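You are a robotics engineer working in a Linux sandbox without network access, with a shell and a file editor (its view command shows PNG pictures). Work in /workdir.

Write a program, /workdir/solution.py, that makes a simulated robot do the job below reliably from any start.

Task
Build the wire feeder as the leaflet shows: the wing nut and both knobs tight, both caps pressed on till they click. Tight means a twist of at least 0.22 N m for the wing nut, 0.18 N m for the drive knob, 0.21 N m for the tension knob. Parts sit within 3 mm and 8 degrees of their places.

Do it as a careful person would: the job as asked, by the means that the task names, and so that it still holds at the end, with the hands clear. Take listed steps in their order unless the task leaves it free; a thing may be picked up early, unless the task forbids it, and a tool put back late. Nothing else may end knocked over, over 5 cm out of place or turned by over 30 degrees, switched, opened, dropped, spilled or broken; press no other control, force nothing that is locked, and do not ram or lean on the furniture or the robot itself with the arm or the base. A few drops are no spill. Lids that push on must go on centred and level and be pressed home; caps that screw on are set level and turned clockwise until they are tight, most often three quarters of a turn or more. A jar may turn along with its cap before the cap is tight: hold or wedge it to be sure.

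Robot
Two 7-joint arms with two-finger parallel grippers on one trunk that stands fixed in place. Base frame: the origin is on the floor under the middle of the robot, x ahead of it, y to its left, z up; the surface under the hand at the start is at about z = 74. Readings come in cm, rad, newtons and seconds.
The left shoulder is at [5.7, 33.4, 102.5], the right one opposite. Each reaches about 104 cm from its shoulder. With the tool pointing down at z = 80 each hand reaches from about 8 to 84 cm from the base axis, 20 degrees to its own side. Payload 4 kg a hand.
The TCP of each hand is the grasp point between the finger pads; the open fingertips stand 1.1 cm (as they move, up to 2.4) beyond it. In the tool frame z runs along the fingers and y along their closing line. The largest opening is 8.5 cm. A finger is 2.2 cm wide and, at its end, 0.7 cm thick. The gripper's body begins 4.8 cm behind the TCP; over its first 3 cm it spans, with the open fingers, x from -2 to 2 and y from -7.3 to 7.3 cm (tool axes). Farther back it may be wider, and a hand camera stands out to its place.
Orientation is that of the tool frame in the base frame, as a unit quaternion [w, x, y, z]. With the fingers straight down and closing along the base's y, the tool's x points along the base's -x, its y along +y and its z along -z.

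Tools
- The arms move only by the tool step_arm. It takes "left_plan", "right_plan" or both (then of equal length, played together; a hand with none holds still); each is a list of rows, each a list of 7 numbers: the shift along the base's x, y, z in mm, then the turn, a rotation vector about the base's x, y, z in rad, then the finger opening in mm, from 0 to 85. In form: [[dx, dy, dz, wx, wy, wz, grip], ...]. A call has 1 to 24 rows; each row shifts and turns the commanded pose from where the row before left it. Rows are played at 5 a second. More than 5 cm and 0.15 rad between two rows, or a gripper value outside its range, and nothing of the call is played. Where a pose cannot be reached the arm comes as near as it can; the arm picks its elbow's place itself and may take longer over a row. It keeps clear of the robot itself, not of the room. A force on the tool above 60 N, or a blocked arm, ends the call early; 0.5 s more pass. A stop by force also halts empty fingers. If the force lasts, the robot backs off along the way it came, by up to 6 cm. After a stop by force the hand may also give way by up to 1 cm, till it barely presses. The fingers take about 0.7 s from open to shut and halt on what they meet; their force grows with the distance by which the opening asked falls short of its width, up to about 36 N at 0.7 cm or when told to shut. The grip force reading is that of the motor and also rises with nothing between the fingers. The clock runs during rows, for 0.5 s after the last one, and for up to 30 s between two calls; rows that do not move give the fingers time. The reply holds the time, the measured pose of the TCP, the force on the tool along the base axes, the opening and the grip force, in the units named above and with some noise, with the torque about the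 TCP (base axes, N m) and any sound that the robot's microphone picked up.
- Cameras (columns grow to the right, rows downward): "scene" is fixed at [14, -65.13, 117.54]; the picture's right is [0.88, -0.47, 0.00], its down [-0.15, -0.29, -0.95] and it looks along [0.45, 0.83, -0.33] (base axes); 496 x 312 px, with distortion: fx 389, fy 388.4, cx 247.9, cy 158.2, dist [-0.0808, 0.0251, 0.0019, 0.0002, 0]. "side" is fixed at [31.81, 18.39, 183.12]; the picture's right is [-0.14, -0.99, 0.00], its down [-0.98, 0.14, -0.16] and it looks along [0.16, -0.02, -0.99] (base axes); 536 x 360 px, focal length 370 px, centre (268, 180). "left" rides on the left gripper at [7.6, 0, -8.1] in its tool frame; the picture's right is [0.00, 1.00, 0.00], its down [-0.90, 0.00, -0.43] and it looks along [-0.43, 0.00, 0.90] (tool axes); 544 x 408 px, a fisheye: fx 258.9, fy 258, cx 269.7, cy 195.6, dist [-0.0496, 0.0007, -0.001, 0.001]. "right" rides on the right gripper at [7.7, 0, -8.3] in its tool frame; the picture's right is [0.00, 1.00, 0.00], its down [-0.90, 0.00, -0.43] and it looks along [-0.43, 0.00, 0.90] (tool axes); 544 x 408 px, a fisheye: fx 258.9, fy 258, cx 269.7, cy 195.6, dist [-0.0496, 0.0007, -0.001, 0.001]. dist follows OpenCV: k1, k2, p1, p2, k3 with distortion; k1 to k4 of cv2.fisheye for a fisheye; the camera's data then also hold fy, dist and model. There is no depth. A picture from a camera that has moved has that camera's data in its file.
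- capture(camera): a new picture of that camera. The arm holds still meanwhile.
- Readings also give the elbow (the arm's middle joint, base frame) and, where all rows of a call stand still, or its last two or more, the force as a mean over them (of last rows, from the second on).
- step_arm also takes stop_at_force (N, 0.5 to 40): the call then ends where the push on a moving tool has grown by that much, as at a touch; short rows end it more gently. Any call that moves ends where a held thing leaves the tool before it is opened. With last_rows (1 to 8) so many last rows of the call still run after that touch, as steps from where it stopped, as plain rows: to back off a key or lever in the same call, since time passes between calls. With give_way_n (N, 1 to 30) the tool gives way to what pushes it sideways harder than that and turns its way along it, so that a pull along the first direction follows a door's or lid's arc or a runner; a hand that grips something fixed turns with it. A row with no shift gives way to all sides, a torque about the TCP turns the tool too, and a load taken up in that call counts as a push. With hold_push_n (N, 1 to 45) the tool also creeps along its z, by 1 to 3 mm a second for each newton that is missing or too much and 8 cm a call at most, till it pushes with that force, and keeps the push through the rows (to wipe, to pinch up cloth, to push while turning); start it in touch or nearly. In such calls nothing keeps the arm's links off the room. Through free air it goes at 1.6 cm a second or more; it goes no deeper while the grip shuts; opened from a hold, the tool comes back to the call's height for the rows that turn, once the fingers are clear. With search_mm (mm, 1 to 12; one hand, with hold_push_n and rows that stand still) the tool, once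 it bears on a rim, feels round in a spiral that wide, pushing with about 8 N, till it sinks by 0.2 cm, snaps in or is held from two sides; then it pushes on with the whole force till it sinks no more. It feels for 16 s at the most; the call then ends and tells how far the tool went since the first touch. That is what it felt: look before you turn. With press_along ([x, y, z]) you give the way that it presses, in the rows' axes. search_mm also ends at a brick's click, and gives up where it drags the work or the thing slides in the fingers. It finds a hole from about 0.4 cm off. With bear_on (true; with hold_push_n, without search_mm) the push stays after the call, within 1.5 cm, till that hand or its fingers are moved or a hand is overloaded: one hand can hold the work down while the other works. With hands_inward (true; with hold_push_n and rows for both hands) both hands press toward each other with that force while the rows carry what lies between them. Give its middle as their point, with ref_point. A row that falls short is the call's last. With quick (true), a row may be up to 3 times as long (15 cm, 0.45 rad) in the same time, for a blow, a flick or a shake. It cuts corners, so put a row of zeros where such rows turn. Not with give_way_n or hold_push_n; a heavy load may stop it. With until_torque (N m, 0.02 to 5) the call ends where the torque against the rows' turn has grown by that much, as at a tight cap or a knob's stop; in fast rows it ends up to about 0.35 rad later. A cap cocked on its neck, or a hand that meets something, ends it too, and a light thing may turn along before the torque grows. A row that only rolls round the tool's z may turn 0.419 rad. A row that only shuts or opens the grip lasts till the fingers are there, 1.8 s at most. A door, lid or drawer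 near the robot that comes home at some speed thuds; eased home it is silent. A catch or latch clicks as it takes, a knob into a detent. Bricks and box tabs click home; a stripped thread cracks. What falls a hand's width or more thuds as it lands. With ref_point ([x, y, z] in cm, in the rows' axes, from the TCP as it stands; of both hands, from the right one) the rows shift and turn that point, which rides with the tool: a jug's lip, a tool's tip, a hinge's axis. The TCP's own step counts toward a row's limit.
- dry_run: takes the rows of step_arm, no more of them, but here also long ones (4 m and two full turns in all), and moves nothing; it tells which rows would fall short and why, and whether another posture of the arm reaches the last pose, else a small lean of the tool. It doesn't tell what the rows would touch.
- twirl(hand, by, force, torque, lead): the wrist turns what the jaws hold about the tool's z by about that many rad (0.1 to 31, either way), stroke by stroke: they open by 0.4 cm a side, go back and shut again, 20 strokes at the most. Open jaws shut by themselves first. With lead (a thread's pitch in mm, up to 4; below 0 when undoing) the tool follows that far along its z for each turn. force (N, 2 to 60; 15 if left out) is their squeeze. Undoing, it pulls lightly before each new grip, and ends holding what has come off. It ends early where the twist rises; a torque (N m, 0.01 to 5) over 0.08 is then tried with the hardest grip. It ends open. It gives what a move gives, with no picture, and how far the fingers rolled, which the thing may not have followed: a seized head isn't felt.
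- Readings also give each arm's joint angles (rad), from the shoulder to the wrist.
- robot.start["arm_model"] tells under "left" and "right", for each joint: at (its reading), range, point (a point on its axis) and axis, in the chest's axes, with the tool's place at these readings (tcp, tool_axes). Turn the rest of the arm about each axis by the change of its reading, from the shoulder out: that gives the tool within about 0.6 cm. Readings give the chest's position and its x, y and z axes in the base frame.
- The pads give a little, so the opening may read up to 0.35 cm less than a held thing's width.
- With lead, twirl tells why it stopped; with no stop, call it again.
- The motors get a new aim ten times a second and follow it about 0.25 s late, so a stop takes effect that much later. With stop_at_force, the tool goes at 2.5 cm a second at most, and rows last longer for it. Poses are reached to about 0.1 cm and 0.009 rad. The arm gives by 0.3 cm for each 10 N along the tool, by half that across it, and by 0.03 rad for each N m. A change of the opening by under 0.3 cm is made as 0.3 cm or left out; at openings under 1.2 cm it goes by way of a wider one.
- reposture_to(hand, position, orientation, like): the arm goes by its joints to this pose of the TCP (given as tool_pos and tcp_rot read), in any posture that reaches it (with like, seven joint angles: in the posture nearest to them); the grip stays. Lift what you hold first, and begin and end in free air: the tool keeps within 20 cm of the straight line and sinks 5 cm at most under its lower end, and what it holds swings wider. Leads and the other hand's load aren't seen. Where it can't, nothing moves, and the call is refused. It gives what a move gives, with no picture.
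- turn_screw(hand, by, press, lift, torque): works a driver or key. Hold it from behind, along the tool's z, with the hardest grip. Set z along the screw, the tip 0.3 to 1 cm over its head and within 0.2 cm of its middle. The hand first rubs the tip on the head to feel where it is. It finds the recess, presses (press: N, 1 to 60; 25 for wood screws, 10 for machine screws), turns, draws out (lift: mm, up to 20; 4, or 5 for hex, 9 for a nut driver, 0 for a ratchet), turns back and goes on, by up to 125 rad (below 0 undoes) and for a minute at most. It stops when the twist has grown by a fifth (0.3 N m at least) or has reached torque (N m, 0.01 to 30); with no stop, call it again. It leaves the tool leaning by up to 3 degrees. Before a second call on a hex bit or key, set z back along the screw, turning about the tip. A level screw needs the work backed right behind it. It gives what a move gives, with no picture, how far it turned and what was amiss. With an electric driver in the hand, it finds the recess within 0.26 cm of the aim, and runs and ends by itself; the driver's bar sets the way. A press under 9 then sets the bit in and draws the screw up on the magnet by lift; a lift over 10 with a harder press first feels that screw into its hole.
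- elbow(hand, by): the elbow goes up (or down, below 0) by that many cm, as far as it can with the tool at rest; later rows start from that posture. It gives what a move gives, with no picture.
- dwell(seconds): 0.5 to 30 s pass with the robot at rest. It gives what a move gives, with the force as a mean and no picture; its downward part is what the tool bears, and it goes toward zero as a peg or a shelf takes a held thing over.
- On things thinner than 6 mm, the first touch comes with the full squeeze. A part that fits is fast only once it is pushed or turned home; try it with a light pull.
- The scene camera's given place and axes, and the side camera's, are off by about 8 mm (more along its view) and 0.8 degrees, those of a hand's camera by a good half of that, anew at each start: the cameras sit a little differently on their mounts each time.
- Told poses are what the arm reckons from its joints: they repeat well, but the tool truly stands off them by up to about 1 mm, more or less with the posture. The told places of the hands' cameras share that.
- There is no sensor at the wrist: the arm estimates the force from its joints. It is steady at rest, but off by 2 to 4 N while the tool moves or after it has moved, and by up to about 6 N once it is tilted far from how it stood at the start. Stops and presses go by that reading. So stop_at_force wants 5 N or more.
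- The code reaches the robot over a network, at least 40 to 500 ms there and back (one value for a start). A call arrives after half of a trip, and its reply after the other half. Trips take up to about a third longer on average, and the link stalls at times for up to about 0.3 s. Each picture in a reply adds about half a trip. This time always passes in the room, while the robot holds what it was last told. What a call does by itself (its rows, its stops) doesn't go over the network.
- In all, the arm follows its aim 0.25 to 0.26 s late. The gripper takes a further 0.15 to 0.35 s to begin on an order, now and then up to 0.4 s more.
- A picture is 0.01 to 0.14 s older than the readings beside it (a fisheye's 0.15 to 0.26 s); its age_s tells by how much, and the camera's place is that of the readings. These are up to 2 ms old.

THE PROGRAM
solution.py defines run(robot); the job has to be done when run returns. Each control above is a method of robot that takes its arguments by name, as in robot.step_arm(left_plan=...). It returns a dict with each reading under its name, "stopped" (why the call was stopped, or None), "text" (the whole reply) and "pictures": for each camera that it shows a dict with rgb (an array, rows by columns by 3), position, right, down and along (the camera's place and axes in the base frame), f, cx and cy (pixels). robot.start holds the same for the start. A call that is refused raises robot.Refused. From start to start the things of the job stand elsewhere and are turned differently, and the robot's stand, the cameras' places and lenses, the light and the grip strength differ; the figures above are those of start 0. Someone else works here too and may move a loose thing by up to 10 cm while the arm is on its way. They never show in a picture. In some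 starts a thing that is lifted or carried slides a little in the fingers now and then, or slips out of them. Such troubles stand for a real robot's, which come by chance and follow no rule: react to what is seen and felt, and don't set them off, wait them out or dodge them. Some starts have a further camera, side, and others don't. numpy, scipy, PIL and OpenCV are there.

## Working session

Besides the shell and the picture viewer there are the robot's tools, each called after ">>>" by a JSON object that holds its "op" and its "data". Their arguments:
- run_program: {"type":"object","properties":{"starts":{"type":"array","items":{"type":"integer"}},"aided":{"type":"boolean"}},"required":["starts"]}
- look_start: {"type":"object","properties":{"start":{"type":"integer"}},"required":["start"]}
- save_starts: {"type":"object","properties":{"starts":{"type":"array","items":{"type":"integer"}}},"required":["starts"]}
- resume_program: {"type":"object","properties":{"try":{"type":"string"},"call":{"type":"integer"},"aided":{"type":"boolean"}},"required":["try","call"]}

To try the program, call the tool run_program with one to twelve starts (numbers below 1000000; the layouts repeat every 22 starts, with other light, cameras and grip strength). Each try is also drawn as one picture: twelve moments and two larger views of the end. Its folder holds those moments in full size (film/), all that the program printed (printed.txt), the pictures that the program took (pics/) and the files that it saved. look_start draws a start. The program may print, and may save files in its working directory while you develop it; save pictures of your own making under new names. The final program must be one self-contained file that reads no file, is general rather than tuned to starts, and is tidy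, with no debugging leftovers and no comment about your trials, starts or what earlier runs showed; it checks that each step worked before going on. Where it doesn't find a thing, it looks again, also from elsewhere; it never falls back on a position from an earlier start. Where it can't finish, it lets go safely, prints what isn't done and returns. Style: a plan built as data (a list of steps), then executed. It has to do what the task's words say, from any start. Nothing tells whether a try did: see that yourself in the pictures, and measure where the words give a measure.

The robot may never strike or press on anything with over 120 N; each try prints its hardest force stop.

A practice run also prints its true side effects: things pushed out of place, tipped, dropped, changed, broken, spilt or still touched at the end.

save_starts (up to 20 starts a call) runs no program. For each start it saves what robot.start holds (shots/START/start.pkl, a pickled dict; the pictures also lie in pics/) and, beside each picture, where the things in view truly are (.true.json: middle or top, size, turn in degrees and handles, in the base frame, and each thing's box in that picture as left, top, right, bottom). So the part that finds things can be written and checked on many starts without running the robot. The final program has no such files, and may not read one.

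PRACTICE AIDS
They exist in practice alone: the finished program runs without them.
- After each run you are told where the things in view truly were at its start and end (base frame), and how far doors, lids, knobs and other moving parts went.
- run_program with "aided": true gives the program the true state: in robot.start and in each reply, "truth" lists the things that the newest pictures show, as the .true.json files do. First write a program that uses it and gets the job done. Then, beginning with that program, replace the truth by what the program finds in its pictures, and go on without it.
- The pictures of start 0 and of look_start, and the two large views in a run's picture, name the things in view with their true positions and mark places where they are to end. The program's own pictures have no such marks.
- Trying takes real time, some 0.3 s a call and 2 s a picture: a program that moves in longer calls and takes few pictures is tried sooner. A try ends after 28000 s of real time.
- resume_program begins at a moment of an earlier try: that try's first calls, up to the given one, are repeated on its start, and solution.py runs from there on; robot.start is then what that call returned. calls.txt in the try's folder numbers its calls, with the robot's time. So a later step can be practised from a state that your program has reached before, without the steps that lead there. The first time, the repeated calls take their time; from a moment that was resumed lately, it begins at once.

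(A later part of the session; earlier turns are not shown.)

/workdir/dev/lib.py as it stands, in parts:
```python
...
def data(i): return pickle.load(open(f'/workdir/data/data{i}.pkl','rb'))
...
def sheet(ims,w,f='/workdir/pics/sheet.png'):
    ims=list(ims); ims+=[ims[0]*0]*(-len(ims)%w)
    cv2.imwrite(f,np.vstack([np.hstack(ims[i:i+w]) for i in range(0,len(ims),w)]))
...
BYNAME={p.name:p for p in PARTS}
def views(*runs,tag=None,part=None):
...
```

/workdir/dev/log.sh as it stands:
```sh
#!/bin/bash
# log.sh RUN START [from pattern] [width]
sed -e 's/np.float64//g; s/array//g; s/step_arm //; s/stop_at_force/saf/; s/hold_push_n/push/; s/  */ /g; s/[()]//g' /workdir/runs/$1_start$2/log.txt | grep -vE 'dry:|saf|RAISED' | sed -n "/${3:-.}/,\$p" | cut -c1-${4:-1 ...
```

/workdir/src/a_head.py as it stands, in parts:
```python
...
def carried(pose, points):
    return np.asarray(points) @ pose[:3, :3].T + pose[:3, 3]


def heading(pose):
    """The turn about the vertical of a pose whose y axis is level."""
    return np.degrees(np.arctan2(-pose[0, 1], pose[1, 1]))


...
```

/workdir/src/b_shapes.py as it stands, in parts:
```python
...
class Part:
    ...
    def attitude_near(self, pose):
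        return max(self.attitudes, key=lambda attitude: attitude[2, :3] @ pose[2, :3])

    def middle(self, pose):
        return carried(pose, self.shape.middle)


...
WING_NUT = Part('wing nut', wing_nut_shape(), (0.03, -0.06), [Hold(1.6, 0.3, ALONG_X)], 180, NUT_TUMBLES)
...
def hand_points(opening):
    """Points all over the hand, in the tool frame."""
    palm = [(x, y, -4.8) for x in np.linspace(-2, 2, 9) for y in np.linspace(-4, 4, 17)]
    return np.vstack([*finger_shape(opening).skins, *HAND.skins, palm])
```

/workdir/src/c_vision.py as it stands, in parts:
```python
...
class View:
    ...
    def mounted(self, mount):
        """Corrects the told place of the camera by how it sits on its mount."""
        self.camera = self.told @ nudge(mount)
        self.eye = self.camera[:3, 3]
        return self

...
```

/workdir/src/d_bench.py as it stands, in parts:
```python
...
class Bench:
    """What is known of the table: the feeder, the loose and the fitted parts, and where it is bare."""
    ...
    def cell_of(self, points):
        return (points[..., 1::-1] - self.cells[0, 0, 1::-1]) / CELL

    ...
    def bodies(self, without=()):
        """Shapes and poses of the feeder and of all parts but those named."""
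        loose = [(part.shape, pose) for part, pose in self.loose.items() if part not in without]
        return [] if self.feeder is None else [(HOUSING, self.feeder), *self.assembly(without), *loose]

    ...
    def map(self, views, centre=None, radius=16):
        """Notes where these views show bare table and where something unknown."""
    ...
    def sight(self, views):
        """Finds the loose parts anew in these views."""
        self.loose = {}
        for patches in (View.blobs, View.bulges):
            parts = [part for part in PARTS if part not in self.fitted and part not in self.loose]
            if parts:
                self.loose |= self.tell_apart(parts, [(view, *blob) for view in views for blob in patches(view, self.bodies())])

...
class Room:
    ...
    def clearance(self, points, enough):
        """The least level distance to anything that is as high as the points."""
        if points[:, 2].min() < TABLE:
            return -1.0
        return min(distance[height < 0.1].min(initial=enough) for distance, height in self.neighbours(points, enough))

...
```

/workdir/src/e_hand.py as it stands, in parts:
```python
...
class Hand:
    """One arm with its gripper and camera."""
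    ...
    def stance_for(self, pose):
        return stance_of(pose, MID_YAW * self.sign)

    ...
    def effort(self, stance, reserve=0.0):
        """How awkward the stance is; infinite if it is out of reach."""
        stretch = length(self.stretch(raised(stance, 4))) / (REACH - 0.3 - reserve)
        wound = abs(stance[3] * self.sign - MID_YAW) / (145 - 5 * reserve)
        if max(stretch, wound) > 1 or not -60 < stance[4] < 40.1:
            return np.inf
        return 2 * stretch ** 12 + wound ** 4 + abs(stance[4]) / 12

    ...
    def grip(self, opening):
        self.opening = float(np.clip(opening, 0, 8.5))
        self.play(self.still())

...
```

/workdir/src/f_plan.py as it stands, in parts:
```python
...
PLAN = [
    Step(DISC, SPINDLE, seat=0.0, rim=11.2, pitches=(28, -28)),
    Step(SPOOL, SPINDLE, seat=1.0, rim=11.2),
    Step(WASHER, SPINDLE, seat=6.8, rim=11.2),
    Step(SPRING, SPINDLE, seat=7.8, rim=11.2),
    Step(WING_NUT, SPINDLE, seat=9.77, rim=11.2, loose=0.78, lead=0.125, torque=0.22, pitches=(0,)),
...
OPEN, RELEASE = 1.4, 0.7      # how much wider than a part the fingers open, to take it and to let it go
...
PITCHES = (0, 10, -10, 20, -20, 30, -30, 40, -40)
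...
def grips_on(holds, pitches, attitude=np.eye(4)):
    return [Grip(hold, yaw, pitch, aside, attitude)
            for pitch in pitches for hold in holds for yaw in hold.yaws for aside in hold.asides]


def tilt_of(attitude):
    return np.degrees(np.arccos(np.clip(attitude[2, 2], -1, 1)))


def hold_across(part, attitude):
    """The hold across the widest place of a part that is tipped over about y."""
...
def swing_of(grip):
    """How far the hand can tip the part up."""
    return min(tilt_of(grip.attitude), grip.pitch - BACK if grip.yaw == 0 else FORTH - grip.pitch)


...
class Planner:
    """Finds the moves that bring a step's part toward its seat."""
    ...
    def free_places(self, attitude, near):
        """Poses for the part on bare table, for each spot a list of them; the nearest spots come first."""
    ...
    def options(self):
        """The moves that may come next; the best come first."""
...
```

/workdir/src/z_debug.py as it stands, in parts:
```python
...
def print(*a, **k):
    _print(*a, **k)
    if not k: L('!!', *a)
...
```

```bash
cd /workdir; for s in 0 2 3; do grep -E 'creep|twist|tightened' runs/027_start$s/log.txt | sed 's/  */ /g' | cut -d' ' -f3- | cut -c1-150 | awk '/tightened/{for(i=n-5;i<n;i++)print b[i]; print; n=0; next}{b[n++]=$0}'; echo; done; dev/log.sh 027 4 'SPRING' 150 | tail; dev/log.sh 027 0 'ROLLER CAP' 150 | head -30
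```

```text
#273 twist 0.06 turns 5.92 ([57.0, 21.5, 89.6], -128.0)
#313 creep 209 to 63 True 1.61 14 24 22 24 26 19 21 16 31 34 28 20 24 22 22 24 29 30 42 34 41 39 40 48
#315 twist 0.51 turns 6.33 ([57.0, 21.5, 89.6], 89.0)
#324 creep 75 to 53 True 1.61 0 13 24 35 35 61
#326 twist 0.49 turns 6.39 ([57.0, 21.5, 89.6], 80.0)
#327 tightened 6.39 TRUE [57.0, 21.5, 89.6] yaw 80.0 tilt 0
#557 twist 0.18 turns 6.12 ([55.4, 7.0, 82.4], 34.0)
#561 creep 250 to 237 True 2.55 41
#563 twist 0.32 turns 6.16 ([55.4, 7.0, 82.4], 20.0)
#568 creep 250 to 222 True 2.55 35 43
#570 twist 0.38 turns 6.23 ([55.4, 7.0, 82.4], 5.0)
#571 tightened 6.23 TRUE [55.4, 7.0, 82.4] yaw 5.0 tilt 0

#282 twist 0.06 turns 5.93 ([62.0, 21.5, 89.6], -127.0)
#323 creep 210 to 62 True 1.6 19 21 17 22 20 27 19 8 16 22 17 15 23 17 16 14 29 37 35 40 39 45 41 49
#325 twist 0.46 turns 6.35 ([62.0, 21.5, 89.6], 88.0)
#332 creep 74 to 60 True 1.6 1 15 32 53
#334 twist 0.40 turns 6.39 ([62.0, 21.5, 89.6], 86.0)
#335 tightened 6.39 TRUE [62.0, 21.5, 89.6] yaw 86.0 tilt 0
twist 0.04 turns 6.11 ([60.5, 7.0, 82.4], 70.0)
creep 250 to 207 True 2.52 26 34 49
twist 0.34 turns 6.23 ([60.5, 7.0, 82.4], 44.0)
creep 250 to 236 True 2.52 44
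twist 0.32 turns 6.27 ([60.5, 7.0, 82.4], 43.0)
tightened 6.27 TRUE [60.5, 7.0, 82.4] yaw 43.0 tilt 0
twist 0.22 turns 6.10 ([66.8, 2.5, 81.3], -104.0)
creep 250 to 192 True 3.08 34 36 41 60
twist 0.52 turns 6.26 ([66.8, 2.5, 81.3], -122.0)
creep 250 to 236 True 3.2 47
twist 0.34 turns 6.30 ([66.8, 2.5, 81.3], -122.0)
tightened 6.30 TRUE [66.8, 2.5, 81.3] yaw -122.0 tilt 0

#314 twist -0.15 turns 5.92 ([57.0, 1.5, 89.6], 54.0)
#337 creep 210 to 137 True 1.72 3 6 -6 3 -2 0 -6 16 6 6 14 11 19 27 27 35 35 36 79
#339 twist 0.70 turns 6.13 ([57.0, 1.5, 89.6], -12.0)
#346 creep 149 to 135 True 1.76 8 15 35 57
#348 twist 0.54 turns 6.17 ([57.0, 1.5, 89.6], -15.0)
#349 tightened 6.17 TRUE [57.0, 1.5, 89.6] yaw -15.0 tilt 0
twist 0.01 turns 9.03 ([55.5, -13.0, 82.4], -153.0)
creep 250 to 31 False 2.55 9 4 7 24 4 18 2 1 18 20 25 10 -2 17 11
twist 0.25 turns 9.64 ([55.5, -13.0, 82.4], -155.0)
creep 250 to 30 False 2.55 26 17 12 17 -4 -6 23 7 2 1 24 -8 25 -5 29
twist 0.38 turns 10.25 ([55.5, -13.0, 82.4], -157.0)
tightened 10.25 TRUE [55.5, -13.0, 82.4] yaw -157.0 tilt 0
twist 0.14 turns 7.34 ([61.9, -17.5, 81.3], -70.0)
creep -30 to -88 True 3.12 -2 29 9 49
twist 0.53 turns 7.50 ([61.9, -17.5, 81.3], -70.0)
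creep -30 to -117 True 3.12 2 39 21 37 16 45
twist 0.38 turns 7.74 ([61.9, -17.5, 81.3], -70.0)
tightened 7.74 TRUE [61.9, -17.5, 81.3] yaw -70.0 tilt 0

 256.1 #130 inserted [-0.01 -0.02 0.07 -0.11 -0.35]
 259.5 #133 on_pin 0.65 [57.03, 21.41, 87.73], -90 [ 0.03 0. 0. -0.01] TRUE [56.9, 21.6, 87.6] yaw 25.0 tilt 0
 259.5 #133 !! no way to take the wing nut was found
 262.1 #135 !! no way to take the wing nut was found
 264.3 #137 !! no way to take the wing nut was found
 266.6 #139 !! no way to take the wing nut was found
 268.9 #141 !! no way to take the wing nut was found
 271.0 #143 !! no way to take the wing nut was found
 271.0 #143 !! Not done: wing nut, inlet guide, outlet guide, shaft spacer, drive roll, drive knob, pressure arm, pressure roller, pivot cap, roller c
 277.1 #145 END cpu 22
1217.8 #707 ROLLER CAP plan 0.4s left final cost 7.8 [ 71.02 1.41 76.76 150. -10. ] [ 58.36 7.2 83.87 164.97 -10. ] 
1221.8 #709 locate True 0.79 [71.27 1.38 74.7 ] 0 -0 TRUE [71.2, 1.2, 74.7] yaw -7.0 tilt 0
1228.4 #714 held 0.73 [-0.16, -0.06, -0.03], [71.15, 1.51, 74.7 ], -0.0 TRUE [71.3, 1.3, 74.7] yaw -7.0 tilt 0
1228.4 #714 take True w 1.67
1231.8 #716 {} [63.46, 5.08, 88.64] F [0.4, 0.1, -0.3] Tz 0.07 w 0.0 STOP heard: thud stopped in row 5 left hand: the held thing left the tool; the co
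1231.8 #716 MOVE FAILED [ 58.53 7.08 89.22 165.1 -9.93] at [ 63.46 5.08 88.64 150.2 -3.26]
1231.8 #716 !! the roller cap slipped out of the fingers
1383.5 #789 !! the roller cap was not found
1455.4 #824 survey 1.9s [57.06 14.13 78.81] -90.0332714774628 missing []
1455.4 #824 found roller cap [81.69, 8.91, 74.7 ], 180 TRUE [81.5, 8.9, 74.7] yaw 150.0 tilt 180
1455.4 #824 !! no way to take the roller cap was found
1459.2 #826 !! no way to take the roller cap was found
1461.7 #828 !! no way to take the roller cap was found
1464.0 #830 !! no way to take the roller cap was found
1464.0 #830 !! Not done: roller cap, tension knob
1472.0 #833 END cpu 58
```

```bash
cd /workdir; grep -B4 -A1 'left the tool' runs/027_start0/all.txt | cut -c1-330 | sed 's/  */ /g'; grep -E 'creep|twist|tightened' runs/027_start3/log.txt | sed 's/  */ /g' | cut -d' ' -f3- | cut -c1-150 | sed -n '10,30p'
```

```text
 593.7 #356 step_arm {'stop_at_force': 9} [ -0.22 -0.11 -59.99 -0. -0. 0. ] 12 [48.93, -4.19, 77.46] F [0.5, -0.6, 1.6] T [0.11, 0.14, 0.08] w 2.99 0.1
 594.5 #357 step_arm {} [ 0. 0. 0. -0. 0. 0.] 1 [48.94, -4.22, 77.51] F [0.3, -0.4, 1.6] T [0.09, 0.12, 0.08] w 2.99 0.1
 595.9 #358 step_arm {} [0. 0. 0. 0. 0. 0.] 1 [48.94, -4.22, 77.51] F [0.3, -0.4, 1.4] T [0.07, 0.13, 0.08] w 1.61 35.3
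 597.6 #360 step_arm {} [ 0.38 0.05 73.51 -0. -0. -0. ] 4 [48.94, -4.21, 84.86] F [0.6, 0.8, -0.6] T [0.05, 0.22, 0.03] w 1.61 35.6
 600.3 #361 step_arm {} [80.69 70.43 8.42 -0. -0. 0. ] 9 [57.04, 2.93, 85.76] F [-0.5, -1.0, -0.1] T [0.15, 0.07, 0.01] w 0.0 27.3 stopped in row 9 (left hand): the held thing left the tool; the commanded pose is now the measured one
 601.5 #362 step_arm {} [ 0. 0. 20. -0. -0. 0.] 3 [57.02, 2.91, 87.81] F [0.4, 0.5, 0.4] T [-0.02, 0.16, -0.1] w 0.0 27.6
--
 994.7 #576 step_arm {} [-0.25 0.47 -9.72 -0. 0. -0. ] 1 [71.98, 16.25, 82.58] F [0.2, 0.7, 1.9] T [-0.09, 0.24, 0.02] w 3.56 0.1
 997.7 #577 step_arm {'stop_at_force': 9} [ -0.09 -0.08 -59.99 -0. 0. -0. ] 12 [72.01, 16.24, 76.55] F [-0.2, 2.4, 1.7] T [-0.31, 0.1, 0.0] w 3.56 0.0
 998.5 #578 step_arm {} [ 0. 0. 0. 0. -0. -0.] 1 [72.01, 16.25, 76.55] F [-0.1, 2.4, 1.8] T [-0.32, 0.1, 0.01] w 3.56 0.1
 999.8 #579 step_arm {} [0. 0. 0. 0. 0. 0.] 1 [72.01, 16.25, 76.56] F [-0.1, 2.2, 2.5] T [-0.27, 0.17, 0.0] w 2.2 35.8
1001.4 #581 step_arm {} [ 0.43 0.19 71.7 0. 0. 0. ] 4 [72.06, 16.25, 82.44] F [0.9, 1.8, -0.3] T [-0.16, 0.2, 0.03] w 0.0 28.3 stopped in row 4 (left hand): the held thing left the tool; the commanded pose is now the measured one
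1002.6 #582 step_arm {} [ 0. 0. 20. -0. 0. 0.] 3 [72.09, 16.2, 84.45] F [0.5, 1.1, 0.9] T [-0.03, 0.17, 0.03] w 0.0 28.9
--
1226.2 #711 step_arm {'stop_at_force': 9} [ -0.14 -0.04 -60.25 -0. -0. -0. ] 13 [71.06, 1.48, 76.74] F [1.0, 0.6, 0.6] T [-0.09, 0.26, -0.02] w 2.99 0.0
1227.0 #712 step_arm {} [ 0. 0. 0. 0. -0. -0.] 1 [71.07, 1.48, 76.79] F [0.9, 0.6, 0.3] T [-0.09, 0.24, -0.02] w 2.99 0.0
1228.4 #713 step_arm {} [0. 0. 0. 0. 0. 0.] 1 [71.07, 1.48, 76.79] F [0.9, 0.5, 0.4] T [-0.07, 0.25, -0.02] w 1.67 35.6
1230.2 #715 step_arm {} [ 0.2 -0.18 71.16 -0. 0. 0. ] 4 [71.08, 1.46, 83.89] F [0.5, 0.3, 0.1] T [-0.03, 0.19, -0.02] w 1.67 35.7
1231.8 #716 step_arm {} [-125.39 56.07 53.33 0.04 -0.02 0.26] 14 [63.46, 5.08, 88.64] F [0.4, 0.1, -0.3] T [-0.15, 0.25, 0.07] w 0.0 28.9 heard: thud stopped in row 5 (left hand): the held thing left the tool; the commanded pose is now the measured one
1233.0 #717 step_arm {} [ 0. 0. 20. 0. -0. 0.] 3 [63.45, 5.09, 90.66] F [-0.7, 1.1, -0.1] T [-0.21, 0.01, 0.04] w 0.0 29.2
creep 250 to 30 False 2.53 18 31 19 0 9 3 1 17 10 9 1 16 0 25 17
twist 0.12 turns 6.72 ([55.5, -13.0, 82.4], -139.0)
creep 250 to 30 False 2.55 22 16 -15 20 1 7 13 26 13 18 -4 21 -4 11 22
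twist 0.12 turns 7.33 ([55.5, -13.0, 82.4], -144.0)
creep 250 to 75 True 2.53 -16 8 -6 33 15 24 -10 3 -1 30 17 38
twist 0.44 turns 7.81 ([55.5, -13.0, 82.4], -147.0)
creep 250 to 30 False 2.6 7 21 -5 19 -4 20 -5 7 -5 34 12 21 11 26 -3
twist 0.00 turns 8.42 ([55.5, -13.0, 82.4], -150.0)
creep 250 to 31 False 2.6 -19 17 -10 33 16 24 6 11 11 3 12 16 22 -4 -4
twist 0.01 turns 9.03 ([55.5, -13.0, 82.4], -153.0)
creep 250 to 31 False 2.55 9 4 7 24 4 18 2 1 18 20 25 10 -2 17 11
twist 0.25 turns 9.64 ([55.5, -13.0, 82.4], -155.0)
creep 250 to 30 False 2.55 26 17 12 17 -4 -6 23 7 2 1 24 -8 25 -5 29
twist 0.38 turns 10.25 ([55.5, -13.0, 82.4], -157.0)
tightened 10.25 TRUE [55.5, -13.0, 82.4] yaw -157.0 tilt 0
creep -30 to -250 False 3.12 1 0 -2 -5 -6 9 -3 2 -10 1 3 0 0 -3 -2
twist -0.01 turns 5.51 ([61.8, -17.5, 81.4], 158.0)
creep -30 to -250 False 3.12 -6 -9 0 0 2 -5 11 1 1 0 -6 -7 16 5 27
twist 0.31 turns 6.12 ([61.8, -17.5, 81.3], -51.0)
creep -30 to -250 False 3.19 10 0 10 12 -6 18 -8 11 -1 18 -18 14 -6 6 9
twist 0.19 turns 6.73 ([61.9, -17.5, 81.3], -70.0)
```

```bash
cd /workdir; grep -E 'creep|twist|tightened' runs/027_start3/log.txt | sed 's/  */ /g' | cut -d' ' -f2- | cut -c1-150 | sed -n '6,11p'; n=$(grep 'turns 7.81' runs/027_start3/log.txt | head -1 | awk '{print $2}' | tr -d '#'); grep -A22 " #$((n+3)) " runs/027_start3/all.txt | sed 's/  */ /g' | cut -c1-170; for s in 0 2; do grep -E ' w 2.5[0-9] ' runs/027_start$s/all.txt | tail -1 | awk '{print $NF}'; done
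```

```text
705.3 #348 twist 0.54 turns 6.17 ([57.0, 1.5, 89.6], -15.0)
707.6 #349 tightened 6.17 TRUE [57.0, 1.5, 89.6] yaw -15.0 tilt 0
#518 creep 250 to 31 False 2.53 -6 -8 -10 -2 -4 12 -2 -13 -2 -27 -1 18 3 -14 1
#520 twist -0.11 turns 6.11 ([55.5, -13.0, 82.4], -105.0)
#538 creep 250 to 30 False 2.53 18 31 19 0 9 3 1 17 10 9 1 16 0 25 17
#540 twist 0.12 turns 6.72 ([55.5, -13.0, 82.4], -139.0)
1150.1 #580 step_arm {} [ 0.05 0.14 -0. -0. 0. -0. ] 1 [55.52, -13.14, 84.59] F [0.0, -1.9, -1.5] T [0.44, 0.2, -0.13] w 4.05 0.0
1151.6 #581 step_arm {} [0. 0. 0. 0. 0. 0.] 1 [55.44, -13.13, 84.63] F [-2.1, -0.6, -1.6] T [0.34, 0.28, -0.15] w 2.55 22.8
1153.0 #582 step_arm {} [ 0.02 -0.01 0.24 -0. -0. -0.26] 3 [55.39, -13.18, 84.6] F [-3.9, 0.1, 0.4] T [0.38, 0.22, 0.07] w 2.55 22.4
1154.5 #583 step_arm {} [ 0. 0. 0. 0. -0. -0.26] 3 [55.46, -13.04, 84.54] F [-2.2, 0.2, 0.2] T [0.32, 0.28, 0.21] w 2.55 22.2
1156.0 #584 step_arm {} [ 0. 0. 0. -0. 0. -0.26] 3 [55.42, -13.05, 84.49] F [-1.4, 1.4, -0.7] T [0.12, 0.23, -0.05] w 2.55 23.0
1157.5 #585 step_arm {} [ 0. 0. 0. 0. 0. -0.26] 3 [55.64, -12.98, 84.49] F [1.8, 1.6, -0.5] T [0.33, -0.07, 0.19] w 2.55 22.8
1159.0 #586 step_arm {} [ 0. 0. 0. -0. 0. -0.26] 3 [55.39, -13.03, 84.51] F [-1.6, 3.3, -1.3] T [0.14, 0.33, -0.04] w 2.55 22.8
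1160.5 #587 step_arm {} [ 0. 0. 0. -0. 0. -0.26] 3 [55.49, -13.02, 84.5] F [0.4, 2.0, -1.3] T [0.06, 0.24, 0.2] w 2.55 22.6
1162.0 #588 step_arm {} [ 0. 0. 0. -0. -0. -0.26] 3 [55.54, -13.06, 84.49] F [0.5, 1.3, -0.8] T [0.41, 0.46, -0.05] w 2.6 22.4
1164.2 #589 step_arm {} [ 0. 0. 0. 0. 0. -0.26] 3 [55.58, -13.15, 84.52] F [0.6, 1.6, -1.6] T [-0.1, -0.1, 0.07] w 2.53 22.6
1165.6 #590 step_arm {} [ 0. 0. 0. -0. 0. -0.26] 3 [55.55, -13.17, 84.5] F [2.5, -1.1, -4.6] T [-0.04, 0.48, -0.05] w 2.6 22.5
1167.2 #591 step_arm {} [ 0. 0. 0. -0. 0. -0.26] 3 [55.51, -13.07, 84.5] F [-0.9, 0.6, -2.8] T [0.08, 0.35, 0.34] w 2.53 22.7
1168.6 #592 step_arm {} [ 0. 0. 0. 0. 0. -0.26] 3 [55.46, -13.33, 84.51] F [-1.2, -2.6, -3.6] T [-0.03, 0.06, 0.12] w 2.6 22.9
1170.1 #593 step_arm {} [ 0. 0. 0. -0. 0. -0.26] 3 [55.46, -13.09, 84.51] F [-4.2, 1.4, -2.1] T [0.11, 0.01, 0.21] w 2.53 22.3
1171.5 #594 step_arm {} [ 0. 0. 0. 0. 0. -0.26] 3 [55.33, -13.28, 84.5] F [-2.3, -2.0, -1.6] T [0.21, 0.56, 0.11] w 2.6 22.9
1173.0 #595 step_arm {} [ 0. 0. 0. -0. -0. -0.26] 3 [55.43, -13.03, 84.52] F [-2.7, -0.5, -1.7] T [0.26, 0.35, 0.26] w 2.53 22.6
1174.6 #596 step_arm {} [ 0. 0. 0. 0. -0. -0.26] 3 [55.3, -13.11, 84.49] F [-2.5, 1.6, -3.8] T [-0.23, 0.47, -0.03] w 2.6 22.6
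1177.7 #597 step_arm {} [0. 0. 0. 0. 0. 0.] 1 [55.3, -13.09, 84.4] F [1.2, 0.5, 0.0] T [-0.11, 0.59, -0.03] w 3.96 0.0
1183.0 #599 step_arm {} [ 0. 0. 0. -0. -0. 3.91] 13 [55.52, -13.16, 84.61] F [2.3, -1.2, -0.8] T [0.44, 0.66, 0.03] w 3.96 0.1
1184.1 #600 step_arm {} [ 0. 0. 0. 0. 0. -0.07] 1 [55.55, -13.15, 84.66] F [1.5, 1.2, -1.2] T [-0.16, 0.16, 0.08] w 3.96 0.1
1185.6 #601 step_arm {} [0. 0. 0. 0. 0. 0.] 1 [55.44, -13.11, 84.69] F [-1.3, 3.8, 0.5] T [-0.12, 0.47, 0.01] w 2.55 23.4
1187.0 #602 step_arm {} [-0.07 0.02 0.03 0. 0. -0.25] 3 [55.42, -13.11, 84.65] F [-2.4, -0.1, -1.1] T [0.21, 0.09, -0.19] w 2.6 22.0
1188.5 #603 step_arm {} [ 0. 0. 0. 0. 0. -0.26] 3 [55.48, -13.01, 84.63] F [-2.4, 1.4, 1.9] T [0.22, -0.01, 0.17] w 2.53 23.0
35.7
36.7
```

```bash
cd /workdir; cat > /tmp/slips.py <<'E'
import glob,re,sys
for f in sorted(glob.glob('runs/*/all.txt')):
    if int(f[5:8])<int(sys.argv[1]): continue
    L=open(f).read().split('\n'); lg=open(f.replace('all.txt','log.txt')).read().split('\n')
    for i,l in enumerate(lg):
        if '!!' in l and 'slipped' in l:
            n=int(l.split()[1][1:]); k=[j for j,a in enumerate(L) if ' #%d '%n in a][0]
            pos=lambda a: re.findall(r'\] \d+ (\[[^\]]*\])',a)[0]
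            g=k
            while '[0. 0. 0. 0. 0. 0.] 1' not in L[g]: g-=1
            fo=[a for a in lg[i:] if 'found' in a and 'TRUE' in a][:1]
            print(f[5:-8],l.split('the ')[1][:14],'grip',pos(L[g]),'stop',pos(L[k]),'calls',k-g,re.findall(r'row \d+',L[k]),'dt %.1f'%(float(L[k].split()[0])-float(L[g].split()[0])),fo and fo[0].split('TRUE')[1])
E
python3 /tmp/slips.py 0
```

```text
025_start16 drive roll sli grip [44.44, -20.7, 76.56] stop [44.48, -20.64, 81.67] calls 1 ['row 3'] dt 2.0  [44.4, -20.7, 74.6] yaw -167.0 tilt 0
027_start0 outlet guide s grip [48.94, -4.22, 77.51] stop [57.04, 2.93, 85.76] calls 2 ['row 9'] dt 4.4  [53.1, -9.9, 74.8] yaw -174.0 tilt 90
027_start0 pressure arm s grip [72.01, 16.25, 76.56] stop [72.06, 16.25, 82.44] calls 1 ['row 4'] dt 1.6  [75.2, 13.3, 75.5] yaw 116.0 tilt 0
027_start0 roller cap sli grip [71.07, 1.48, 76.79] stop [63.46, 5.08, 88.64] calls 2 ['row 5'] dt 3.4  [81.5, 8.9, 74.7] yaw 150.0 tilt 180
```

```bash
cd /workdir; cat dev/lib.py dev/t_plan.py dev/t_survey.py; nproc; free -g | head -2
```

```text
import sys,pickle,glob,time,json
for f in sorted(glob.glob('/workdir/src/[a-y]_*.py')): exec(compile(open(f).read(),f,'exec'))
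np.set_printoptions(precision=2,suppress=True,linewidth=170)
STARTS=(1,2,3,6,7,9,11,13,17,18)
def toolpose(r,s):
    T=shift(*r[s+'_tool_pos']); q=r[s+'_tcp_rot']; T[:3,:3]=Rotation.from_quat([*q[1:],q[0]]).as_matrix(); return T
def mkview(d,mount=np.zeros(6)): return View(d['pic'],toolpose(d['read'],d['side']),d['read'][d['side']+'_width'],mount)
def data(i): return pickle.load(open(f'/workdir/data/data{i}.pkl','rb'))
def tname(p): return 'small wire spool' if p.name=='spool' else p.name
def sheet(ims,w,f='/workdir/pics/sheet.png'):
    ims=list(ims); ims+=[ims[0]*0]*(-len(ims)%w)
    cv2.imwrite(f,np.vstack([np.hstack(ims[i:i+w]) for i in range(0,len(ims),w)]))
def crop(v,X,half,n=160,pix=(),text=''):
    u=v.project(X); k=n/(2*half*v.scale(np.array(X)))
    M=np.array([[k,0,n/2-k*u[0]],[0,k,n/2-k*u[1]]])
    im=cv2.warpAffine(np.ascontiguousarray(v.rgb[...,::-1]),M,(n,n),flags=cv2.INTER_CUBIC)
    for P,col in zip(pix,((255,0,255),(0,255,255),(255,255,0))):
        for p in P: cv2.circle(im,tuple(np.round((M@[*p,1])*4).astype(int)),2,col,-1,cv2.LINE_AA,2)
    cv2.putText(im,text,(2,11),0,.38,(0,0,0),3); cv2.putText(im,text,(2,11),0,.38,(255,255,255),1)
    return im
def truepose(p,t):
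    yaw=t['yaw']
    if p is WING_NUT and t['tilt']>45: R=turn(z=yaw+90)@turn(y=-90)
    elif p is WING_NUT: R=turn(z=yaw+90)
    else: R=turn(z=yaw)
    return shift(*t['centre'])@R@shift(*-p.shape.middle)
BYNAME={p.name:p for p in PARTS}
def views(*runs,tag=None,part=None):
    out=[]
    for r in runs:
      for f in sorted(glob.glob(f'/workdir/runs/{r}*/views.pkl')):
        for d in pickle.load(open(f,'rb')):
            if tag and d['tag'] not in tag.split() or part and d['part']!=part: continue
            d['v']=View(dict(d['cam'],rgb=cv2.imdecode(d['png'],1)),d['tool'],d['width'],d['mount']); d['run']=f.split('/')[-2]
            d['p']=BYNAME.get(d['part']); d['T']={t['name']:t for t in d['truth'] or ()}; d['t']=d['p'] and d['T'].get(tname(d['p'])); out.append(d)
    return out
OFF=np.array([.03,.1,0])

def middle_of(p,P): return p.middle(P)
exec(open('/workdir/dev/lib.py').read())
import re,ast
class R: start=data(1)[0]['read']|{'text':'','stopped':None}
def layouts():
    out={}
    for l in open('/workdir/dump.txt'):
        if l.startswith('START'): cur=out[int(l.split()[1])]={}
        else:
            m=re.match(r'\s+([a-z ]+) (\[.*?\]) (\[.*?\]) (\S+) (\S+)',l); cur[m[1]]=dict(centre=np.array(eval(m[2])),yaw=float(m[4]),tilt=float(m[5]))
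    return out
BASEY={0:14,1:14,2:14,3:-6,6:4,7:4,9:-1,10:-6,11:-1,13:-1,17:-1,18:-1,19:4,16:9}
for i,T in layouts().items():
    if len(sys.argv)>1 and str(i) not in sys.argv[1:]: continue
    B=Bench(); B.gap[:]=20
    B.loose={p:truepose(p,T[tname(p)]) for p in PARTS if tname(p) in T}
    for p in B.loose: B.loose[p]=settled(p,B.loose[p])
    best=None
    for y in (14,9,4,-1,-6):
        B.feeder=shift(57,y,78.8)@turn(z=-90)
        d=min(max(abs(P[0,3]-57)-7.2,abs(P[1,3]-y)-14)-p.shape.size[0]/3 for p,P in B.loose.items()); best=max(best or (d,y),(d,y))
    B.feeder=shift({16:67,2:62,17:62}.get(i,57),BASEY.get(i,best[1]),78.8)@turn(z=-90)
    H=[Hand(R,s) for s in('left','right')]; o=[]; t0=time.time()
    for st in PLAN:
        if st.part not in B.loose: o.append('?'); B.fitted[st.part]=st.pose; continue
        s=''
        for k in range(4):
            m=next(Planner(H,B,st,np.random.default_rng(0),0).options(),None)
            if m is None: s+='FAIL:'+st.part.name; B.fitted[st.part]=st.pose; del B.loose[st.part]; break
            s+=m.hand.side[0]+('%d'%m.grip.pitch if m.grip.pitch and not m.seats else '')+('f' if st.part is WING_NUT and not m.seats and m.grip.yaw else '')+('~' if m.then else '')
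            if m.seats: B.fitted[st.part]=inverse(B.feeder)@m.target@shift(z=-st.loose); del B.loose[st.part]; s+='(%.0f)'%m.cost if m.cost>7 else ''; break
            B.loose[st.part]=settled(st.part,(m.then or m).target)
        o.append(s)
    print(i,'%.0fs'%(time.time()-t0),*o)
exec(open('/workdir/dev/lib.py').read())
cal=pickle.load(open('/workdir/data/cal.pkl','rb')); ims=[]; S={}
for i in STARTS:
    D=data(i); T={}
    for d in D[:8]:
        for t in d['truth']: T[t['name']]=t
    t0=time.time(); B=Bench(); f=B.find_feeder([mkview(d) for d in D if d['tag']=='survey']); F=cal[i,'left'][1]
    V=[mkview(d,cal[i,d['side']][0]) for d in D if d['tag']=='survey']; t1=time.time()
    B.feeder=F; log=[]; ag=B.agreed
    def agreed(p,a,s): r=ag(p,a,s); log.append((p,r[0],s[0][1])); return r
    B.agreed=agreed; B.sight(V); t2=time.time(); B.map(V); t3=time.time()
    bad=[(p.name,None if p not in B.loose else middle_of(p,B.loose[p])-T[tname(p)]['centre']) for p in PARTS if p not in B.loose or length(middle_of(p,B.loose[p])-T[tname(p)]['centre'])>.4 or (p.period and abs(wrapped(heading(B.loose[p])-heading(truepose(p,T[tname(p)])),90 if p is ROLL else 360))>10)]
    for p in PARTS:
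        c=np.array(T[tname(p)]['centre'])
        S.setdefault(p.name,[]).append([max([s for q,s,x in log if q is p and (length((x-c)[:2])<2.5)==k],default=0) for k in(True,False)])
    print(i,f[:2,3]-F[:2,3],round(wrapped(heading(f)+90,180),1),len(log),np.round([t1-t0,t2-t1,t3-t2],1),bad)
    im=np.dstack([np.clip(128+B.gap*12,0,255)*(B.gap>0)+(B.gap<=0)*30]*3).astype(np.uint8)
    for p,P in B.loose.items(): cv2.circle(im,tuple(B.cell_of(middle_of(p,P)).astype(int)),4,(0,0,255),-1)
    ims.append(im[::-1,::-1][:,40:-30])
for n,s in S.items(): s=np.array(s); print(n.ljust(16),s[:,0].min().round(2),s[:,1].max().round(2),(s[:,0]-s[:,1]).min().round(2))
sheet(ims,4)
2
               total        used        free      shared  buff/cache   available
Mem:               3           0           3           0           0           3
```

```bash
cd /workdir; cat >> dev/lib.py <<'E'
def fake_hands():
    class R: start=data(1)[0]['read']|{'text':'','stopped':None}
    return [Hand(R,s) for s in('left','right')]
def mapimg(B):
    im=np.dstack([np.clip(128+B.gap*12,0,255)*(B.gap>0)+(B.gap<=0)*30]*3).astype(np.uint8)
    for sh,P in B.bodies():
        for s in sh.solids: cv2.polylines(im,[cv2.convexHull(B.cell_of(carried(P,s)).round().astype(np.int32))],True,(0,0,255))
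    return np.ascontiguousarray(im[::-1,::-1][40:,40:-30])
def load_bench(d):
    B=Bench(); B.bare,B.gap,B.front,B.feeder=d['bare'],d['gap'].astype(np.float32),d['front'],d['feeder']
    B.loose={BYNAME[k]:v for k,v in d['loose'].items()}; B.fitted={BYNAME[k]:v for k,v in d['fitted'].items()}; return B
STEP={s.part.name:s for s in PLAN}
E
cat > /tmp/t.py <<'E'
exec(open('/workdir/dev/lib.py').read())
D=views('027_start4'); M={d['side']:d['mount'] for d in D}
V=[d['v'].mounted(M[d['side']]) for d in D if d['tag']=='tour']
B=Bench(); B.feeder=D[-1]['feeder']; B.sight(V[:12]); B.map(V[:12])
print({p.name:(p.middle(P),round(tilt_of(P)),round(heading(P))) for p,P in B.loose.items()})
print([t for d in D for t in d['truth'] if t['name']=='wing nut'][:1])
for s in PLAN[:4]: B.fitted[s.part]=s.pose; del B.loose[s.part]
H=fake_hands(); pl=Planner(H,B,PLAN[4],np.random.default_rng(0),0)
pose=B.loose[WING_NUT]; lying=WING_NUT.attitude_near(pose)
for g in grips_on([hold_across(WING_NUT,lying)],(*PITCHES,-50),lying):
    P=pose@g.pose; pts=np.vstack([hand_points(g.hold.width),hand_points(g.hold.width+OPEN)])
    print(g.yaw,g.pitch,swing_of(g),[round(h.effort(h.stance_for(P)),1) for h in H],H[0].stance_for(P),round(pl.room.clearance(carried(P,pts),1),2))
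sheet([cv2.resize(mapimg(B),None,fx=2,fy=2)],1)
E
python3 /tmp/t.py
```

```text
{'brake disc': (array([83.87, 44.28, 74.5 ]), 0, 0), 'spool': (array([58.48, 40.1 , 76.9 ]), 0, 0), 'spool washer': (array([71.16, 35.81, 74.5 ]), 0, 0), 'brake spring': (array([78.45, 22.54, 75.  ]), 0, 0), 'wing nut': (array([72.85, -0.96, 74.8 ]), 90, 7), 'inlet guide': (array([ 39.99, -17.24,  75.3 ]), 0, -15), 'outlet guide': (array([ 75.41, -15.29,  75.3 ]), 0, -17), 'shaft spacer': (array([69.63, 22.38, 74.5 ]), 0, 0), 'drive roll': (array([63.79, -9.  , 74.6 ]), 0, 62), 'drive knob': (array([63.05, -3.52, 75.4 ]), 0, 0), 'pressure arm': (array([69.76,  8.68, 75.5 ]), 0, -94), 'pressure roller': (array([ 63.8, -20.1,  74.6]), 0, 0), 'pivot cap': (array([46.43, -3.89, 74.78]), 0, 0), 'roller cap': (array([68.53, 29.31, 74.7 ]), 0, 0), 'tension knob': (array([44.21,  4.92, 75.5 ]), 0, 0)}
[{'name': 'wing nut', 'centre': [72.8, -0.7, 74.8], 'size': [3.6, 1.7, 2.1], 'yaw': -85.0, 'tilt': 90, 'foot_top_z': [74.0, 75.7]}]
0 0 57 [inf, inf] [72.42 -1.01 76.37  6.9   0.  ] 0.53
180 0 33 [inf, inf] [ 72.42  -1.01  76.37 186.9    0.  ] 0.53
0 10 67 [np.float64(3.0), inf] [72.37 -1.02 76.53  6.9  10.  ] 0.5
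180 10 23 [inf, inf] [ 72.48  -1.01  76.53 186.9   10.  ] 0.87
0 -10 47 [inf, inf] [ 72.48  -1.01  76.53   6.9  -10.  ] 0.87
180 -10 43 [np.float64(2.3), np.float64(1.9)] [ 72.37  -1.02  76.53 186.9  -10.  ] 0.5
0 20 77 [np.float64(3.1), inf] [72.3  -1.03 76.61  6.9  20.  ] 0.47
180 20 13 [inf, inf] [ 72.55  -1.    76.61 186.9   20.  ] -1.62
0 -20 37 [inf, inf] [ 72.55  -1.    76.61   6.9  -20.  ] 0.76
180 -20 53 [np.float64(2.4), np.float64(2.1)] [ 72.3   -1.03  76.61 186.9  -20.  ] 0.47
0 30 87 [np.float64(3.5), inf] [72.22 -1.04 76.61  6.9  30.  ] 0.34
180 30 3 [inf, inf] [ 72.63  -0.99  76.61 186.9   30.  ] -1.62
0 -30 27 [inf, inf] [ 72.63  -0.99  76.61   6.9  -30.  ] 0.61
180 -30 63 [np.float64(2.8), np.float64(2.7)] [ 72.22  -1.04  76.61 186.9  -30.  ] 0.34
0 40 90.0 [np.float64(4.2), inf] [71.78 -1.09 76.54  6.9  40.  ] 0.34
180 40 -7 [inf, inf] [ 73.07  -0.93  76.54 186.9   40.  ] -1.62
0 -40 17 [inf, inf] [ 73.07  -0.93  76.54   6.9  -40.  ] 0.63
180 -40 73 [np.float64(3.5), np.float64(3.4)] [ 71.78  -1.09  76.54 186.9  -40.  ] 0.34
0 -50 7 [inf, inf] [ 73.49  -0.88  76.38   6.9  -50.  ] -1.8
180 -50 83 [np.float64(4.3), np.float64(4.2)] [ 71.36  -1.14  76.38 186.9  -50.  ] -0.85
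```

```bash
cd /workdir; cat >> /tmp/t.py <<'E'
t0=time.time(); m=next(pl.options(),None); print(m and (m.grip.yaw,m.grip.pitch,m.target[:3,3]),time.time()-t0, B.front)
for d in D:
    if d['tag']=='locate': B.map([d['v']],d['known'][:3,3],radius=10)
pl=Planner(H,B,PLAN[4],np.random.default_rng(0),0)
t0=time.time(); m=next(pl.options(),None); print(m and (m.grip.yaw,m.grip.pitch,m.target[:3,3]),time.time()-t0, B.front)
print([p[0][:2,3] for p in islice(pl.free_places(lying,pose[:3,3]),20) if p])
E
python3 /tmp/t.py | tail -3; grep -c . runs/027_start4/log.txt; grep -A3 survey runs/027_start4/log.txt | cut -c1-200
```

```text
(0, 20, array([56.91, -4.61, 74.4 ])) 0.46343016624450684 24.60000000000003
(0, 20, array([56.91, -4.61, 74.4 ])) 0.44203686714172363 24.60000000000003
[array([75.6, -2. ]), array([74.6,  1.5]), array([73.1, -2. ]), array([75.6, -4.5]), array([73.1, -4.5]), array([70.6, -2. ]), array([70.6, -4.5]), array([75.6, -7. ]), array([73.1, -7. ]), array([70.6, -7. ]), array([75.6, -9.5]), array([73.1, -9.5]), array([70.6, -9.5]), array([ 70.6, -12. ]), array([ 70.6, -14.5]), array([ 68.1, -14.5]), array([ 65.1 , -13.63]), array([ 68.63, -17.26]), array([58.1, -4.5])]
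57
 118.6 #58 survey 18.0s [56.99 13.93 78.73] -89.92911392181954 missing []
 118.6 #59 BRAKE DISC plan 0.1s left final cost 8.3 [ 83.22  44.28  76.62 180.   -28.  ] [ 56.65  22.    81.35 120.07 -28.  ] 
 145.2 #63   locate True 0.67 [83.97 44.29 74.5 ] 0 -0 TRUE [83.9, 44.4, 74.5] yaw 148.0 tilt 0
 149.4 #65      step_arm {'stop_at_force': 9} [83.24, 44.26, 76.61] F [-0.7, -0.9, 0.3] Tz 0.04 w 5.84 
```

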